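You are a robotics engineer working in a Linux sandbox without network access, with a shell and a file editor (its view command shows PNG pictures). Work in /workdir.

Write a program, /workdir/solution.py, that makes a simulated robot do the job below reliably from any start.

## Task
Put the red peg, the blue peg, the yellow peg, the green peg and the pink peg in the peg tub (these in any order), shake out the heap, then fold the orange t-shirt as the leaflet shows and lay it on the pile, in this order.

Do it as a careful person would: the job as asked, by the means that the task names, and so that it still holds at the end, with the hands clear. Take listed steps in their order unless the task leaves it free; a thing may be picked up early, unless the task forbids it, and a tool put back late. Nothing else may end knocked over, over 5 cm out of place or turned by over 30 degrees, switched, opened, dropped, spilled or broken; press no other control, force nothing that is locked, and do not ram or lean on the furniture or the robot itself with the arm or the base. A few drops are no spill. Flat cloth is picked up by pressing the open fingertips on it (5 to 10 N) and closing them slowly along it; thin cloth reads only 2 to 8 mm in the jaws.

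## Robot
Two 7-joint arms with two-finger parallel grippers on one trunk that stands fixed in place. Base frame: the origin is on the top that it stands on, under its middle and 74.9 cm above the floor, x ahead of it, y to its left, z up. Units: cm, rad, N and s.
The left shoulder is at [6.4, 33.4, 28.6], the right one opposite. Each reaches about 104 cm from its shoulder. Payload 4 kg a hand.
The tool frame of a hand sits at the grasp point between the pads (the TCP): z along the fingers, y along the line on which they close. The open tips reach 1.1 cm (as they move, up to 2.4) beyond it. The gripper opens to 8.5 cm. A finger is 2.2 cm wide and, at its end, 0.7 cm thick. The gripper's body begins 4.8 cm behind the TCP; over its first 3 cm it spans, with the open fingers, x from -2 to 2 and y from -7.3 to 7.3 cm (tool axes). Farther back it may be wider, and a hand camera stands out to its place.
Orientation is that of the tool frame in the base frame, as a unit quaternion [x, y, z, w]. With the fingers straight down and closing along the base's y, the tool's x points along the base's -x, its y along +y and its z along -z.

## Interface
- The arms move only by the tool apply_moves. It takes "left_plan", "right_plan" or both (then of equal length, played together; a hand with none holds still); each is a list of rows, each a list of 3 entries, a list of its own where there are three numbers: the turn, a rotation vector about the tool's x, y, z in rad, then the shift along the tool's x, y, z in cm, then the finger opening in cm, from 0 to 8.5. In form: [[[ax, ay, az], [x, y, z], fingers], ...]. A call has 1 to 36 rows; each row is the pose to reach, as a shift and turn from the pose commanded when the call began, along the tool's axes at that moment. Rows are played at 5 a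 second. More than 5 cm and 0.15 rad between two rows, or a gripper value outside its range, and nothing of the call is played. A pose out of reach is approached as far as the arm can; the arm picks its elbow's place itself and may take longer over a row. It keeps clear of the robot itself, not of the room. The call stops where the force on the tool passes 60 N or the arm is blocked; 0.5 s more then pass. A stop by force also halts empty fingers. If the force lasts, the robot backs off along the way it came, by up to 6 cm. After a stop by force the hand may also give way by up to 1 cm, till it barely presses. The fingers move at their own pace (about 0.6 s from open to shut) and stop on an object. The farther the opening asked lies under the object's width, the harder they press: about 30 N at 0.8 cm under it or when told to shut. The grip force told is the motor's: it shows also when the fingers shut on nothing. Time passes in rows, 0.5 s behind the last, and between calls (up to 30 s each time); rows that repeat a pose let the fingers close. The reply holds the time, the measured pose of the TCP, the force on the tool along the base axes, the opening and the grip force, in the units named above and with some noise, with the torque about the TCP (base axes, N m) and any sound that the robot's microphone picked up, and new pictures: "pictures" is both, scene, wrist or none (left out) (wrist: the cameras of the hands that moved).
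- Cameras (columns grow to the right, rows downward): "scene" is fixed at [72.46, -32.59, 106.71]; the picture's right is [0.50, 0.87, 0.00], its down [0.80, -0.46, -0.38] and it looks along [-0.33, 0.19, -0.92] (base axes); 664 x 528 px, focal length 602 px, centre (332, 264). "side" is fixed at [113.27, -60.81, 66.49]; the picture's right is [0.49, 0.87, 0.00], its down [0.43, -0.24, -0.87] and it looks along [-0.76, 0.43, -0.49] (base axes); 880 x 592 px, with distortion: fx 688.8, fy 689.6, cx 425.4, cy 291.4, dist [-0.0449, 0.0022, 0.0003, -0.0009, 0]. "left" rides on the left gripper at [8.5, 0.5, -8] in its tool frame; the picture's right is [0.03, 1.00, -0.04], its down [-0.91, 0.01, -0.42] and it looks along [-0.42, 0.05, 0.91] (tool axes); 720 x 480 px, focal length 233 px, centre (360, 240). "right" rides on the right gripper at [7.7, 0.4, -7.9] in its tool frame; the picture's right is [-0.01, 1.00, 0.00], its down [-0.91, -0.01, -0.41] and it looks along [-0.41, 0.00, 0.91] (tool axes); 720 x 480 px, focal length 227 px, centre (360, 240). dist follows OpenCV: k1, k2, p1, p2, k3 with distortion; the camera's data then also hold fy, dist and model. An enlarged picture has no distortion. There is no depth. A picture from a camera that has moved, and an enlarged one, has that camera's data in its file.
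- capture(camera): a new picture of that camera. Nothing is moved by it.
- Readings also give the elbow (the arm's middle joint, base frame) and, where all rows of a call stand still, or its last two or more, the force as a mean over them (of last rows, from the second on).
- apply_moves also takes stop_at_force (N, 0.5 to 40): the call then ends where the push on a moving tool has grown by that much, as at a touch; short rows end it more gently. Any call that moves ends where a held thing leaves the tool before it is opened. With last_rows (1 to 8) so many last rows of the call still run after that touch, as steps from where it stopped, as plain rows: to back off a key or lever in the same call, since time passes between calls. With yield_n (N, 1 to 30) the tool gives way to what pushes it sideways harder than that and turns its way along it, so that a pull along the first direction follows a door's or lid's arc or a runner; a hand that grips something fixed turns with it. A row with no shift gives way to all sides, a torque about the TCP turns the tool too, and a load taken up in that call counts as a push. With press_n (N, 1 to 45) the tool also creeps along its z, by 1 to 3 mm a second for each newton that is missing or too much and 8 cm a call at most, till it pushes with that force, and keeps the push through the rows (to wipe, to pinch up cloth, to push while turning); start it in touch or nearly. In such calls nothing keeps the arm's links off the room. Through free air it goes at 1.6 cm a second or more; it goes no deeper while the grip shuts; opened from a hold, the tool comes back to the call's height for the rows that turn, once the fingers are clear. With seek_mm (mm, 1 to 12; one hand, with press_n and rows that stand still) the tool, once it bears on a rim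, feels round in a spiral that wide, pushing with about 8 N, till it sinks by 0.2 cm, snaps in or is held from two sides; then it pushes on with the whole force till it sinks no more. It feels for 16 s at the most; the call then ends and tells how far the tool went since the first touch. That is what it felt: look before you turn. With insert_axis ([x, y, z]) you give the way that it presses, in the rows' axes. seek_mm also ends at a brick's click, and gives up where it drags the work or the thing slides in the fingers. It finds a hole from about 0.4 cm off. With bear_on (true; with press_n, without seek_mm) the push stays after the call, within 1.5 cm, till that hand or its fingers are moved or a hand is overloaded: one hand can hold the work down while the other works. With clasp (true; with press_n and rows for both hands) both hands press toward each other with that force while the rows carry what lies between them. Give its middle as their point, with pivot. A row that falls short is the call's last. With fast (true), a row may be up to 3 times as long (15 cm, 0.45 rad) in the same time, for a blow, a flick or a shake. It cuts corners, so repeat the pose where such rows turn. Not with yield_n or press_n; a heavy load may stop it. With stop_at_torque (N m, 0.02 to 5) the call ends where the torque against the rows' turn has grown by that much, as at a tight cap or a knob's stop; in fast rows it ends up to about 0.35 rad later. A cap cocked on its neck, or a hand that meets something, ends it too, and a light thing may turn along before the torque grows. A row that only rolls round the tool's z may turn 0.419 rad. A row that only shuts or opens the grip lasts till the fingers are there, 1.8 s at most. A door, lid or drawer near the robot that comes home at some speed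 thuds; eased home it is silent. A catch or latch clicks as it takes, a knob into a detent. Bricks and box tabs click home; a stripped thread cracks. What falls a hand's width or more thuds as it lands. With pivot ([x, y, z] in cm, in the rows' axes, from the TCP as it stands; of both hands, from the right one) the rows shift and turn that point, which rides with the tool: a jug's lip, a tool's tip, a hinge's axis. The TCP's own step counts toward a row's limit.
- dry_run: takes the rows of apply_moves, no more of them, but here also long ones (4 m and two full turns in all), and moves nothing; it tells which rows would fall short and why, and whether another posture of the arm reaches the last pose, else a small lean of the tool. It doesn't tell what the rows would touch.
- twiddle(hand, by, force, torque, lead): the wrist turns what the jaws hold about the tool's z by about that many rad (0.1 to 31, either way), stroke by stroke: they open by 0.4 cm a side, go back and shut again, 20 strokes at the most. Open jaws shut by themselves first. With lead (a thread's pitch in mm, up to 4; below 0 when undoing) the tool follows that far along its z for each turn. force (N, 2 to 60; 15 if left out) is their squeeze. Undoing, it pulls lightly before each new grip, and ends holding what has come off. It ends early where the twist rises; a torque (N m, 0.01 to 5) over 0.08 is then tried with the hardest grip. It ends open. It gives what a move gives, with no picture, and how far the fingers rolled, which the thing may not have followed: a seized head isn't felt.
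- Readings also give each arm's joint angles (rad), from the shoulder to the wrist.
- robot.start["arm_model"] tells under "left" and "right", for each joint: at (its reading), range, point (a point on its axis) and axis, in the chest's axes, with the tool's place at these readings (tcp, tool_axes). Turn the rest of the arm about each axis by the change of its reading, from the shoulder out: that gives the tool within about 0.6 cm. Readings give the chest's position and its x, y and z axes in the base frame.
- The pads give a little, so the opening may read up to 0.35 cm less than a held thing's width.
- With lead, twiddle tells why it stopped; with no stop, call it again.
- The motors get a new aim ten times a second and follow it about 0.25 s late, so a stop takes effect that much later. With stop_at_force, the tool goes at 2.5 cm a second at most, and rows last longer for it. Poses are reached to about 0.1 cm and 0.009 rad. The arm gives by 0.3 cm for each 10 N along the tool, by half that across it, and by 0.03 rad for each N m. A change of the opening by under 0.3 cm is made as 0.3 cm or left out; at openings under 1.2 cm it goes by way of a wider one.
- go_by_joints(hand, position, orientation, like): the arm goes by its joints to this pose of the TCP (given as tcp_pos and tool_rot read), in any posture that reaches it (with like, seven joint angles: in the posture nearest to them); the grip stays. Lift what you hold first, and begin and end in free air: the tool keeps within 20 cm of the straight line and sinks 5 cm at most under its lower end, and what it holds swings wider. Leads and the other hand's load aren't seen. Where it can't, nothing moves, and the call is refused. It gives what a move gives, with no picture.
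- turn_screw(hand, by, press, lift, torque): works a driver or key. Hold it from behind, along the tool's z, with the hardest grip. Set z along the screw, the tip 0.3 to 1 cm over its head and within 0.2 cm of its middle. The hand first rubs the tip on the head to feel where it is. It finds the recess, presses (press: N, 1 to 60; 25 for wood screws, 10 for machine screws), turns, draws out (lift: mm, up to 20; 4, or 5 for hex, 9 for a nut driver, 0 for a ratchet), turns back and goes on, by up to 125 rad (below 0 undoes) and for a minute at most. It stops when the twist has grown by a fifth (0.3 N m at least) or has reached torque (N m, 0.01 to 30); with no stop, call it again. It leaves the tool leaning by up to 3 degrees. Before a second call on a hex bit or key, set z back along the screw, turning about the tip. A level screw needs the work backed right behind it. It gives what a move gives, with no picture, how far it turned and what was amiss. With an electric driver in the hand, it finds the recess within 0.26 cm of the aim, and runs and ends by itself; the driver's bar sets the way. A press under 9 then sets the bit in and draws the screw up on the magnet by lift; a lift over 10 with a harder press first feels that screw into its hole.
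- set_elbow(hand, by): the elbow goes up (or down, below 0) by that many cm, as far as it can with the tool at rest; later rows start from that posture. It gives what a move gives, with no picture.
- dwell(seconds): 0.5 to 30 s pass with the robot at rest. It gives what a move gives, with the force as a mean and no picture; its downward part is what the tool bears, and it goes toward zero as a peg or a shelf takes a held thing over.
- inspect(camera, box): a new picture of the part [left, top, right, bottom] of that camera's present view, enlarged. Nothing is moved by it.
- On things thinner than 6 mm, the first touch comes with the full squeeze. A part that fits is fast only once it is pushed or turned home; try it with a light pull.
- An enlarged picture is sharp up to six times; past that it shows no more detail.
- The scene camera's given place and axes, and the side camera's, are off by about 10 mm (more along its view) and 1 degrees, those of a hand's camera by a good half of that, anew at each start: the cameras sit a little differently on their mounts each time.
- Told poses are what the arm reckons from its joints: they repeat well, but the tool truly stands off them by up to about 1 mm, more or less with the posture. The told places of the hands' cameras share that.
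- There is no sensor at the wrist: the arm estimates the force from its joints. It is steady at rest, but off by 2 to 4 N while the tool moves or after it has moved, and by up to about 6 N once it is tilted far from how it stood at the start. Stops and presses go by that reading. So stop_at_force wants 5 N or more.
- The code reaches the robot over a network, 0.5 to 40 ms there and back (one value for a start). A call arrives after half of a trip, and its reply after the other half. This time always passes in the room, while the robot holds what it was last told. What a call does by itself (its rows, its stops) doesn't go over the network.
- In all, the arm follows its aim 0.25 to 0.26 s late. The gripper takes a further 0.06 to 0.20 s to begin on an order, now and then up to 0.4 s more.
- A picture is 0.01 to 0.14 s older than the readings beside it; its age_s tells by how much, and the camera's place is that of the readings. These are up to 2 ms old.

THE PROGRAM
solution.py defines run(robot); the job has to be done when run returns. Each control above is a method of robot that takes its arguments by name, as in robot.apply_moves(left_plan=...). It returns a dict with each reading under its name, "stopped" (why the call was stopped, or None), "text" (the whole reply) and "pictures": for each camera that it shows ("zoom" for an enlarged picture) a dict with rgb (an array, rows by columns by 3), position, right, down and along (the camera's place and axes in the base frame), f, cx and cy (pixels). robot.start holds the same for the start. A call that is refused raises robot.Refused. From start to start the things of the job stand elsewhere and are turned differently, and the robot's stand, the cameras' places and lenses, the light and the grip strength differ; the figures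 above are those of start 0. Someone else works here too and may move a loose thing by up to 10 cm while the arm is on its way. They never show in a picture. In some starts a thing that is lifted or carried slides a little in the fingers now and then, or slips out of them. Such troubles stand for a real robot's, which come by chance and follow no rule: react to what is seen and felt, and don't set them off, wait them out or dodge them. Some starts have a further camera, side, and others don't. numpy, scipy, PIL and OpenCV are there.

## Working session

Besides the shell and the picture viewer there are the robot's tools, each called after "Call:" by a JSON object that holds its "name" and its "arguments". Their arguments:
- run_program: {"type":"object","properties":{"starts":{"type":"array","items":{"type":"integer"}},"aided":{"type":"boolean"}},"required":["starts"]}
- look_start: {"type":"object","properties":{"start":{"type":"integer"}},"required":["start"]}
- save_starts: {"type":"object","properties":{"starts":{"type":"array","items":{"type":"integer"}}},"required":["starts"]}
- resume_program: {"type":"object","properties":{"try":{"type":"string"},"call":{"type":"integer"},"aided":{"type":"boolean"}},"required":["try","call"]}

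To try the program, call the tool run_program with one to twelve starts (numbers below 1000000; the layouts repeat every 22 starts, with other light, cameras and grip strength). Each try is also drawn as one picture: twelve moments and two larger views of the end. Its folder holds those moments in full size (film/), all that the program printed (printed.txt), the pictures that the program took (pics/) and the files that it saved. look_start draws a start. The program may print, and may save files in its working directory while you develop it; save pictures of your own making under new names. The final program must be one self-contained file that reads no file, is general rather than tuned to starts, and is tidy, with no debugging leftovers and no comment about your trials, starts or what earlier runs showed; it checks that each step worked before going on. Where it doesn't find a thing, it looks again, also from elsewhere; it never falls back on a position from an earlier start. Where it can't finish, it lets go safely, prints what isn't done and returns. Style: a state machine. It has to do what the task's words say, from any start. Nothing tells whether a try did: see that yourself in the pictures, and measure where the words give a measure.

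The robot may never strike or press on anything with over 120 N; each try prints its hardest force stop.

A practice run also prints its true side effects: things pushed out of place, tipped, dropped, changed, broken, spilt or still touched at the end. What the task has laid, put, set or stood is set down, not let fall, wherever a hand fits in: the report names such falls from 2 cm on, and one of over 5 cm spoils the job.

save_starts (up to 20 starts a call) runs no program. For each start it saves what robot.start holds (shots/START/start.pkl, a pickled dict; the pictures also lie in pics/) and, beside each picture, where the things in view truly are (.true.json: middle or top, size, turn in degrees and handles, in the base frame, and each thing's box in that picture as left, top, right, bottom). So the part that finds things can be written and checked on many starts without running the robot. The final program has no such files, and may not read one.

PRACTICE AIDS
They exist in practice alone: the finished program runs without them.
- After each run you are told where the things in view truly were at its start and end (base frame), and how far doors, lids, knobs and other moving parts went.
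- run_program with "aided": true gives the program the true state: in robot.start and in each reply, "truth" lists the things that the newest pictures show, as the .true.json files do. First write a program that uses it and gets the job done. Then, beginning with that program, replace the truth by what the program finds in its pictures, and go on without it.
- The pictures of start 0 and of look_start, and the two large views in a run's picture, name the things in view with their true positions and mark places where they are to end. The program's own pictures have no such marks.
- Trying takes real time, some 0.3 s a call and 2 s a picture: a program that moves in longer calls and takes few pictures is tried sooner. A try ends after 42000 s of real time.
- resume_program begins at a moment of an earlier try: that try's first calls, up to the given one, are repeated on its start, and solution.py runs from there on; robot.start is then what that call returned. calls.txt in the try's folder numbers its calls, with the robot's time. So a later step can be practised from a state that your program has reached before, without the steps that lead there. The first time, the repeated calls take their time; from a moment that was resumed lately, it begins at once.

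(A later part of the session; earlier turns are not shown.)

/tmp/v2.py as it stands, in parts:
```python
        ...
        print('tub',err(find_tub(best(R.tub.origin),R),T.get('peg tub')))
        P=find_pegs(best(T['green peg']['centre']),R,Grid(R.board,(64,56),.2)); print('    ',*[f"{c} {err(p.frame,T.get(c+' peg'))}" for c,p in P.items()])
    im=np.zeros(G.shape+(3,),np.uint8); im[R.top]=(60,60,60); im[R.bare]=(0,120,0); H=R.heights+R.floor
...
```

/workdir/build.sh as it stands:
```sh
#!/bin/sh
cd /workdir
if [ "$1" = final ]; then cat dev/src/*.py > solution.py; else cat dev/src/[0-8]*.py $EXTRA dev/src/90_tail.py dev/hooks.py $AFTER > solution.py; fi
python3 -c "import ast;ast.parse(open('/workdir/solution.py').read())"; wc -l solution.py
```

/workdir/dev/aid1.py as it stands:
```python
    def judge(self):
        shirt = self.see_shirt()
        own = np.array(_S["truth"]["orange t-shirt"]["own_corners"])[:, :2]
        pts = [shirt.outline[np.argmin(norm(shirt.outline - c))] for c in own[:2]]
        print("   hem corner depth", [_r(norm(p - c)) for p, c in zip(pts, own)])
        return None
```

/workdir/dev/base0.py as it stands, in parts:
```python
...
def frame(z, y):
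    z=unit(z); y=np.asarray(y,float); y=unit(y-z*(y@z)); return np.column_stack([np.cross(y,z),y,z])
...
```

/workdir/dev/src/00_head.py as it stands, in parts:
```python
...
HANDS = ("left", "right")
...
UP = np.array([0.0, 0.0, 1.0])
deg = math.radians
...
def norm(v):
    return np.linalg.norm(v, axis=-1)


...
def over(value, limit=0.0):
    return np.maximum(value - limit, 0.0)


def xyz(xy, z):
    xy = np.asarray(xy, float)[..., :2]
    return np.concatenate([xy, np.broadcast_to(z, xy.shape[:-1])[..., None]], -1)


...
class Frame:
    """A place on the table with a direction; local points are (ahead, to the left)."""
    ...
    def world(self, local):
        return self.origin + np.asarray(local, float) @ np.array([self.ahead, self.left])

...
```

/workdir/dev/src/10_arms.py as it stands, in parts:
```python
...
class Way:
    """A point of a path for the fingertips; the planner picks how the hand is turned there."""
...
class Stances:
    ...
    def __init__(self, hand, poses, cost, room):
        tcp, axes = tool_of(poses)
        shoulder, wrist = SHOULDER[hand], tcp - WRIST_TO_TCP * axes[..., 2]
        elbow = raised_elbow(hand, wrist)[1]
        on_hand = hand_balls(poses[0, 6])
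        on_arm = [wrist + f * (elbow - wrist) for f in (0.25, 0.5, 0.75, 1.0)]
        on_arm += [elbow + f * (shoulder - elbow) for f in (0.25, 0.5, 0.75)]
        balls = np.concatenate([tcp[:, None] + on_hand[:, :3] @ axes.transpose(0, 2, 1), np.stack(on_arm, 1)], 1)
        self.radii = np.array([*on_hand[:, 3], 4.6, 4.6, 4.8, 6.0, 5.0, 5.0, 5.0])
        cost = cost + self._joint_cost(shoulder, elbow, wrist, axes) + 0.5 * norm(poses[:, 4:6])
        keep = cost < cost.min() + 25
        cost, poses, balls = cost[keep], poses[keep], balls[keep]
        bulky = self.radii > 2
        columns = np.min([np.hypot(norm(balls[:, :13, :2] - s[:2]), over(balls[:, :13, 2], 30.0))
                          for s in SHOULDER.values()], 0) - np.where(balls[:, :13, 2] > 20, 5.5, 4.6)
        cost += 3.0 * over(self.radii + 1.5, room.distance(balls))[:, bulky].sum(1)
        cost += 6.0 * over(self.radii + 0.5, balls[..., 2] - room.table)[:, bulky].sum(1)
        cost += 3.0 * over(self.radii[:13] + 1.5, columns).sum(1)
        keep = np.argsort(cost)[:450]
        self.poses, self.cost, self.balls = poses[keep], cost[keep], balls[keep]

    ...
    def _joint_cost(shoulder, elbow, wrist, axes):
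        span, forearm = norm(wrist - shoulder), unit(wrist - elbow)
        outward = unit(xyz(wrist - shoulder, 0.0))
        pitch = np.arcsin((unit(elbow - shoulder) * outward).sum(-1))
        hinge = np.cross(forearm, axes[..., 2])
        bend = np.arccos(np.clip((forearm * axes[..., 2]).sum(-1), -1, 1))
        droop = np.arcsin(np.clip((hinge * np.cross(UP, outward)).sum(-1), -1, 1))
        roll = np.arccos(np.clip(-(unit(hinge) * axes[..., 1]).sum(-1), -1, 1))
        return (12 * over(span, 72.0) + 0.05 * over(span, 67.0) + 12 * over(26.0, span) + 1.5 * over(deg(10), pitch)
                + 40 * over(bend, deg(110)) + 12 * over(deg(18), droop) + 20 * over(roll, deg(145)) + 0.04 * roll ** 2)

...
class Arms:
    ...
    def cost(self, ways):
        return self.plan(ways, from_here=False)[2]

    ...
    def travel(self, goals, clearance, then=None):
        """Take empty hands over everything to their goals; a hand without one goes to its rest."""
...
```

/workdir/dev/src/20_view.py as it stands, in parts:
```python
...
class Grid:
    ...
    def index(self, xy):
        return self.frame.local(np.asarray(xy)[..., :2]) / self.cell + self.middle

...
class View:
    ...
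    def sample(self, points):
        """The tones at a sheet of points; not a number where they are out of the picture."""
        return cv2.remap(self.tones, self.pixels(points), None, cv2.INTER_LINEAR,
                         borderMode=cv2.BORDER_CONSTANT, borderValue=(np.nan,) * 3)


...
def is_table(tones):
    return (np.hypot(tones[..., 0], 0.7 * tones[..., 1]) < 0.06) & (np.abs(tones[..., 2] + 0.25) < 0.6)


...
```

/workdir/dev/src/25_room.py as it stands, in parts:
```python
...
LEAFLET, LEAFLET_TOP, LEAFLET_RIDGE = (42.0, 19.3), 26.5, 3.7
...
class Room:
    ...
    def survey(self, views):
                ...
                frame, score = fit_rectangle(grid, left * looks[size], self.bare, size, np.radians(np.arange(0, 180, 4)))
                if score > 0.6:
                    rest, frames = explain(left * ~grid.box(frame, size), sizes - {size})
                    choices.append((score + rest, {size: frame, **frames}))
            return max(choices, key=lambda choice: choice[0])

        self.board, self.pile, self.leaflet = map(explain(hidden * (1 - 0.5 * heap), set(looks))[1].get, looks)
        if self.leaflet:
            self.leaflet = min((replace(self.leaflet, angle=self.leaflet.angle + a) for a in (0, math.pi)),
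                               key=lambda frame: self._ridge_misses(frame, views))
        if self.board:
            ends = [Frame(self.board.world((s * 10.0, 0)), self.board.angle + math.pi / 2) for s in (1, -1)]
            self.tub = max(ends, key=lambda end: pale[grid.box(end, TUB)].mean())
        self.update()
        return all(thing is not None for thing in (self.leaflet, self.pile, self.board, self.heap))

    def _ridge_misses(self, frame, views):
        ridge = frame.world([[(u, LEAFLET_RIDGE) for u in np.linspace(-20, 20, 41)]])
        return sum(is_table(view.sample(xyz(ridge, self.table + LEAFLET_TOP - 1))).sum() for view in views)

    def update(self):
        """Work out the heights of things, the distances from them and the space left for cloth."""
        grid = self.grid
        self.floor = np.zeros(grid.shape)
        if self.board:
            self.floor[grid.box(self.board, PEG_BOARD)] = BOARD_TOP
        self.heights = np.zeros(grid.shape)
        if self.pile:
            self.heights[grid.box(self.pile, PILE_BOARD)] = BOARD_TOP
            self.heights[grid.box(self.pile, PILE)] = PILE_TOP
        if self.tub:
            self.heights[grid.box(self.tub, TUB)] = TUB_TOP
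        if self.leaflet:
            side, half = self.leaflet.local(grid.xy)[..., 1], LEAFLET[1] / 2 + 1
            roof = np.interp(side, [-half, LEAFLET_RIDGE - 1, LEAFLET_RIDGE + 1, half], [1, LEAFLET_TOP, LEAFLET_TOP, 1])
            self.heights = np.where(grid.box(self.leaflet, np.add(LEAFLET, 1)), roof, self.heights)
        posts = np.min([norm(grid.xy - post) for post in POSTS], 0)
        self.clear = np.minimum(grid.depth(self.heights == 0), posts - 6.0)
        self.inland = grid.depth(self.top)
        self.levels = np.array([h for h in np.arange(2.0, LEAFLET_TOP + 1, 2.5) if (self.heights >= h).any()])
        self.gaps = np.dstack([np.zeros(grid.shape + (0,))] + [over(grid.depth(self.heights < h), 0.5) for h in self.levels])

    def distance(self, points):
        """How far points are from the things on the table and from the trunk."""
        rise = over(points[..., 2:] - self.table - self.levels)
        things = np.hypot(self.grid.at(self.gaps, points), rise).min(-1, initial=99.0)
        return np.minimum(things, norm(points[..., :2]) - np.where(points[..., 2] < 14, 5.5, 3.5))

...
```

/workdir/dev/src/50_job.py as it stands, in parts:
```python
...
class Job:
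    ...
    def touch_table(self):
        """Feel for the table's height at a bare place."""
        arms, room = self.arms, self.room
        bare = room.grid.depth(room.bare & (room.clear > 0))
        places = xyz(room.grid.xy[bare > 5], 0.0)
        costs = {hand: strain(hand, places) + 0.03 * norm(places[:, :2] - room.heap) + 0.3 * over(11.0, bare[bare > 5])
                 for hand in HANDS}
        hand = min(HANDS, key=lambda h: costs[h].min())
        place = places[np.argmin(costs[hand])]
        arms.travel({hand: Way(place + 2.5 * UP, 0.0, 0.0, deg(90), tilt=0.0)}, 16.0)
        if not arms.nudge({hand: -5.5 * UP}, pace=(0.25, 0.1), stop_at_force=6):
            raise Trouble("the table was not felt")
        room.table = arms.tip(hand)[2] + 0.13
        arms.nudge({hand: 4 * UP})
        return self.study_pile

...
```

Call:
{"name": "run_program", "arguments": {"starts": [2], "aided": true}}

```text
start 2: the program ran to its end; ended at 134 s after 93 calls; force stops 0; side effects: none; picture: runs/025_start2/film.png
truly, at the start (base frame, cm): red peg middle [21.2, -16.1, 1.2], turned 96.0 degrees; peg tub inside top [26.3, -4.5, 1.0], turned 2.0 degrees; blue peg middle [26.6, -15.7, 1.2], turned 90.0 degrees; yellow peg middle [12.3, -22.4, 0.3], turned -63.0 degrees; green peg middle [23.3, -25.8, 1.2], turned 86.0 degrees; pink peg middle [29.2, -30.4, 1.2], turned -139.0 degrees; orange t-shirt middle [53.8, 4.0, 2.9], its own corners (two of the hem, then the upper outer ends) [[56.1, -3.6, -0.2], [53.6, 3.3, -0.2], [62.3, 11.1, -0.2], [47.6, -3.1, -0.2]], the middle of its top edge [54.1, 12.7, 0.2], 21% lying open; folding leaflet middle [42.3, 27.5, 13.0], turned 6.0 degrees; peg tub middle [26.3, -4.5, 2.4], turned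 2.0 degrees
truly, at the end (base frame, cm): red peg middle [22.8, -4.7, 1.6], turned 92.0 degrees; peg tub inside top [26.3, -4.5, 1.0], turned 2.0 degrees; blue peg middle [29.6, -4.4, 1.6], turned 90.0 degrees; yellow peg middle [27.5, -4.7, 1.8], turned -89.0 degrees; green peg middle [26.1, -4.4, 1.6], turned 92.0 degrees; pink peg middle [24.6, -5.7, 1.6], turned -87.0 degrees; orange t-shirt middle [53.8, 4.0, 2.9], its own corners (two of the hem, then the upper outer ends) [[56.1, -3.6, -0.2], [53.6, 3.3, -0.2], [62.3, 11.1, -0.2], [47.6, -3.1, -0.2]], the middle of its top edge [54.1, 12.7, 0.2], 21% lying open; peg board middle [26.5, -14.5, 0.2], turned 2.0 degrees; peg tub middle [26.3, -4.5, 2.4], turned 2.0 degrees
```

```bash
cd /workdir; cut -c1-260 runs/025_start2/log.txt | head -70
```

```text
== survey t=0 c0
   c1 [1s] t=1.0 apply_m2 L[45.8,2.9,42.2] h-180 l[0,-0] o4.03 F[-0,-0,-1] sw2 R[47.2,-41.3,42.2] h-180 l[0,-0] o4.03 F[0,0,-0] sw12
   c2 [7s] t=9.7 go_by_j L[48,25,48] h0 l[40,-0] o4.03 F[0,-1,1] sw1
   c3 [12s] t=16.7 go_by_j R[48,-25,48] h0 l[40,-0] o4.03 F[1,2,-2] sw1
   c4 [12s] t=16.7 capture
   c5 [13s] t=16.7 capture
   c6 [14s] t=19.2 apply_m7 L[40,22,46] h90 l[0,22] o4.03 F[0,-1,1] sw0 R[39.9,-22,46] h-90 l[0,-22] o4.03 F[1,2,-0] sw0
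   c7 [15s] t=19.2 capture
   c8 [15s] t=19.2 capture
   c9 [18s] t=22.5 apply_m10 L[44,24.1,35] h-50 l[9,-11] o4.03 F[-1,1,1] sw17 R[44,-24,35] h50 l[9,11] o4.03 F[-0,1,0] sw17
   c10 [18s] t=22.5 capture
   c11 [19s] t=22.5 capture
   room {'table': -0.4, 'leaflet': ([45.5, 28.6], 4), 'pile': ([86.0, -12.8], 64), 'board': ([26.0, -15.2], 92), 'tub': ([25.7, -5.2], 182), 'heap': array([54.07429719,  4.68875502])}
== touch_table t=22.5 c11
   c12 [25s] t=27.9 apply_m10 L[57.4,-16.3,1.9] h-60 l[0,0] o0.0 F[-1,-0,1] sw8 R[42,-44,36] h45 l[-0,-0] o4.03 F[-2,1,-1] sw18
   c13 [27s] t=30.4 set_elb R[42,-44,35.9] h45 l[-0,-0] o4.03 F[-1,0,0] sw5
   c14 [30s] t=33.1 apply_m22 L[57.3,-16.3,-0.3] h-60 l[0,0] o0.0 F[-0,-0,2] sw8 !! the left upper arm leant on something, up to 8 N / stopped in row 11 (left hand): the force on the tool changed by as much as was asked; the commanded pose now lies on the row'
   c15 [31s] t=33.8 apply_m1 L[57.3,-16.4,3.6] h-60 l[-0,0] o0.0 F[-1,0,0] sw7
   room {'table': np.float64(-0.20851845257422397), 'leaflet': ([45.5, 28.6], 4), 'pile': ([86.0, -12.8], 64), 'board': ([26.0, -15.2], 92), 'tub': ([25.7, -5.2], 182), 'heap': array([54.07429719,  4.68875502])}
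== study_pile t=33.8 c15
   c16 [33s] t=36.9 apply_m7 L[72.3,-0.9,19.5] h-30 l[38,-6] o4.0 F[-1,1,2] sw10
   c17 [34s] t=38.2 set_elb L[72.2,-0.9,19.6] h-30 l[38,-6] o4.0 F[-1,1,1] sw6
   c18 [35s] t=38.2 capture
   room {'table': np.float64(-0.20851845257422397), 'leaflet': ([45.5, 28.6], 4), 'pile': ([85.2, -13.1], 66), 'board': ([26.0, -15.2], 92), 'tub': ([25.7, -5.2], 182), 'heap': array([54.07429719,  4.68875502])}
== choose_peg t=38.2 c18
   c19 [38s] t=41.5 apply_m9 L[19,-13.6,26.6] h0 l[13,5] o4.0 F[-2,-2,1] sw6
   c20 [39s] t=41.5 capture
== take_peg t=41.5 c20
   c21 [41s] t=44.3 apply_m7 L[26.3,-15.6,9.7] h-76 l[-0,0] o4.0 F[-0,0,0] sw26
   c22 [44s] t=47.4 set_elb L[26.3,-15.6,9.7] h-76 l[-1,0] o4.0 F[2,0,0] sw2
   c23 [44s] t=47.4 capture
   c24 [45s] t=48.5 apply_m2 L[26.7,-15.7,3.7] h-90 l[-0,0] o4.0 F[-0,2,1] sw3
   c25 [47s] t=50.0 apply_m1 L[26.6,-15.6,1.2] h-90 l[0,-0] o4.0 F[0,1,2] sw3
   c26 [48s] t=51.1 apply_m1 L[26.6,-15.6,1.2] h-90 l[0,-0] o1.69 F[0,1,2] sw3
   c27 [50s] t=52.2 apply_m2 L[26.6,-15.6,8.7] h-90 l[0,-0] o1.69 F[-1,0,0] sw4
== stow_peg t=52.2 c27
   c28 [51s] t=53.5 apply_m4 L[29.5,-4.4,10.8] h-88 l[-0,-0] o1.69 F[-0,-1,1] sw3
   c29 [52s] t=53.5 capture
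   c30 [53s] t=54.5 apply_m2 L[29.4,-4.3,5.8] h-88 l[-0,-0] o1.69 F[-2,0,2] sw3
   c31 [56s] t=56.7 apply_m2 L[29.4,-4.4,1.5] h-88 l[0,0] o1.69 F[0,0,2] sw3
   c32 [57s] t=57.8 apply_m1 L[29.4,-4.4,1.5] h-88 l[0,0] o2.77 F[0,-0,2] sw3
   c33 [58s] t=58.9 apply_m2 L[29.5,-4.4,7.9] h-88 l[-0,-0] o2.77 F[-0,-0,1] sw3
== choose_peg t=58.9 c33
   c34 [60s] t=60.9 apply_m6 L[27.4,-7.7,26.4] h-90 l[5,-11] o4.03 F[-1,1,2] sw3
   c35 [60s] t=60.9 capture
== take_peg t=60.9 c35
   c36 [62s] t=62.5 apply_m4 L[21.2,-16.2,9.6] h-85 l[0,0] o4.03 F[-2,1,1] sw3
   c37 [63s] t=62.5 capture
   c38 [63s] t=63.5 apply_m2 L[21.3,-16.1,3.8] h-85 l[-0,-0] o4.03 F[-1,0,1] sw4
   c39 [65s] t=65.0 apply_m2 L[21.2,-16,1.2] h-85 l[-0,-0] o4.03 F[-1,0,1] sw4
   c40 [66s] t=66.1 apply_m1 L[21.2,-16,1.1] h-85 l[-0,-0] o1.69 F[-1,0,1] sw4
   c41 [67s] t=67.2 apply_m2 L[21.2,-16,8.7] h-85 l[-0,-0] o1.69 F[-0,-1,0] sw4
== stow_peg t=67.2 c41
   c42 [69s] t=68.5 apply_m4 L[23,-4.6,10.8] h-88 l[0,0] o1.69 F[-2,0,0] sw4
   c43 [70s] t=68.5 capture
   c44 [73s] t=69.6 apply_m2 L[22.9,-4.6,5.8] h-88 l[0,-0] o1.69 F[-2,-1,2] sw4
   c45 [76s] t=71.8 apply_m2 L[22.9,-4.5,1.4] h-88 l[-0,-0] o1.69 F[-1,-1,2] sw4
   c46 [77s] t=72.8 apply_m1 L[22.9,-4.5,1.5] h-88 l[-0,-0] o2.77 F[-1,-1,2] sw4
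   c47 [78s] t=73.8 apply_m2 L[23,-4.6,7.8] h-88 l[-0,-0] o2.77 F[-1,-1,2] sw4
== choose_peg t=73.8 c47
   c48 [81s] t=77.2 apply_m8 L[19.1,-13.7,26.2] h0 l[13,6] o4.03 F[-2,-0,-0] sw5
   c49 [81s] t=77.2 capture
== take_peg t=77.2 c49
   c50 [84s] t=80.2 apply_m8 L[23,-25.8,9.8] h-94 l[-0,-0] o4.03 F[-1,-1,1] sw12
   c51 [86s] t=82.2 set_elb L[23,-25.8,9.7] h-94 l[-0,-0] o4.03 F[-1,-0,-1] sw2
   c52 [86s] t=82.2 capture
   c53 [87s] t=83.2 apply_m2 L[23.3,-25.8,3.8] h-95 l[0,-0] o4.03 F[-1,-0,2] sw2
   c54 [88s] t=84.8 apply_m2 L[23.2,-25.8,1.1] h-94 l[-0,0] o4.03 F[-1,0,1] sw2
   c55 [89s] t=85.9 apply_m1 L[23.2,-25.8,1.1] h-94 l[-0,0] o1.69 F[-0,0,2] sw2
   c56 [91s] t=86.8 apply_m2 L[23.3,-25.7,8.7] h-95 l[0,-0] o1.69 F[0,-0,-0] sw2
```

```bash
cd /workdir; grep -n "!!\|plan worst\|bench\|END\|: " runs/025_start2/log.txt | grep -v room | cut -c1-330; python3 - <<'E'
p='/workdir/dev/src/25_room.py'; s=open(p).read()
a=s.index('            self.leaflet = min((replace'); b=s.index('        if self.board:\n            ends')
s=s[:a]+'            self.leaflet = self._fit_leaflet(views)\n'+s[b:]
a=s.index('    def _ridge_misses'); b=s.index('    def update')
s=s[:a]+'''    def _fit_leaflet(self, views):
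        """The frame, near the one found, in which the least of the table shows through the leaflet's edges."""
        gable = np.array([(0, -LEAFLET[1] / 2, 0), (0, LEAFLET_RIDGE, LEAFLET_TOP), (0, LEAFLET[1] / 2, 0)])
        near, far = (gable + (end * LEAFLET[0] / 2, 0, self.table) for end in (-1, 1))
        edges = np.linspace(np.r_[near, near[:2], far[:2]], np.r_[far, near[1:], far[1:]], 12).reshape(-1, 3)
        frames = [Frame(self.leaflet.world((u, v)), self.leaflet.angle + deg(turn) + flip) for u, v, turn, flip
                  in itertools.product(range(-7, 8), range(-3, 4), (-4, -2, 0, 2, 4), (0, math.pi))]
        points = np.array([xyz(frame.world(edges[:, :2]), edges[:, 2]) for frame in frames])
        return frames[np.argmin(sum(is_table(view.sample(points)).sum(1) for view in views)
                                + [0.3 * norm(frame.origin - self.leaflet.origin) for frame in frames])]

'''+s[b:]
open(p,'w').write(s)
p='/workdir/dev/src/10_arms.py'; s=open(p).read()
s=s.replace("for f in (0.25, 0.5, 0.75)]\n        balls","for f in (0.2, 0.4, 0.6)]\n        balls")
s=s.replace("cost += 3.0 * over(self.radii + 1.5, room.distance(balls))[:, bulky].sum(1)","spare = room.distance(balls) - self.radii\n        cost += 3.0 * over(1.5, spare)[:, bulky].sum(1) + 1.2 * over(5.5, spare[:, 13:].min(1))")
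s=s.replace("0.05 * over(span, 67.0)","0.05 * over(span, 62.0)")
open(p,'w').write(s)
p='/workdir/dev/src/50_job.py'; s=open(p).read()
s=s.replace('''        hand = min(HANDS, key=lambda h: costs[h].min())
        place = places[np.argmin(costs[hand])]
        arms.travel({hand: Way(place + 2.5 * UP, 0.0, 0.0, deg(90), tilt=0.0)}, 16.0)
''','''        ways = {hand: Way(places[np.argmin(costs[hand])] + 2.5 * UP, 0.0, 0.0, deg(90), tilt=0.0) for hand in HANDS}
        hand = min(HANDS, key=lambda h: arms.cost({h: [ways[h]]}))
        arms.travel({hand: ways[hand]}, 16.0)
''')
open(p,'w').write(s)
E
sed -i 's/Grid(R.board,(64,56),.2))/Grid(R.board,(64,56),.2),R.tub)/' /tmp/v2.py; python3 /tmp/v2.py | cut -c1-70 | grep True; EXTRA=dev/aid1.py ./build.sh
```

```text
17:   c14 [30s] t=33.1 apply_m22 L[57.3,-16.3,-0.3] h-60 l[0,0] o0.0 F[-0,-0,2] sw8 !! the left upper arm leant on something, up to 8 N / stopped in row 11 (left hand): the force on the tool changed by as much as was asked; the commanded pose now lies on the row's line, as far along as the tool got
116:== choose_bench t=133.9 c93
117:   bench [52.5, -26.5] 90
118:Not done: shake out the heap; fold the t-shirt; lay it on the pile
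119:END t=133.9 real=141 cpu=5
0 True 0.6s leaf [1.4 1.2]3 pile [1.5 0.1]1 board [-0.2 -0.7]0 tub [-0
1 True 0.6s leaf ([-21.  17.],102) pile [-0.5  2.4]-2 board [-0.5 -0.4
3 True 0.5s leaf [0.5 0.2]0 pile [ 0.8 -0.3]-1 board ([ 29. -23.],96) 
4 True 0.5s leaf [-0.   0.7]1 pile [ 0.8 -0.6]-2 board ([ 23. -20.],88
10 True 0.5s leaf [0.1 1.4]1 pile [ 1.6 -0.3]-2 board [-0.  -0.9]0 tub
13 True 0.5s leaf [0.2 0.3]0 pile [2.6 0.6]-1 board [-0.5 -0.1]3 tub [
14 True 0.5s leaf ([32. 48.],4) pile [-47.5 -41.8]-3 board [-0.4 -0.2]
16 True 0.6s leaf [-4.2 -6.8]0 pile ([-24.  -1.],124) board [ 0.  -0.5
17 True 0.6s leaf ([-18.  20.],88) pile [0.4 1.5]-3 board [-1.2 -0.1]0
19 True 0.6s leaf ([-17.  28.],84) pile [-0.7  1. ]-3 board [-1.7 -0.3
20 True 0.6s leaf ([-20.  35.],76) pile [-0.4  1. ]-6 board ([ 22. -11
21 True 0.5s leaf [-2.8  1.6]-3 pile ([58. 32.],0) board [ 1.2 -0.5]-2
1411 solution.py
```

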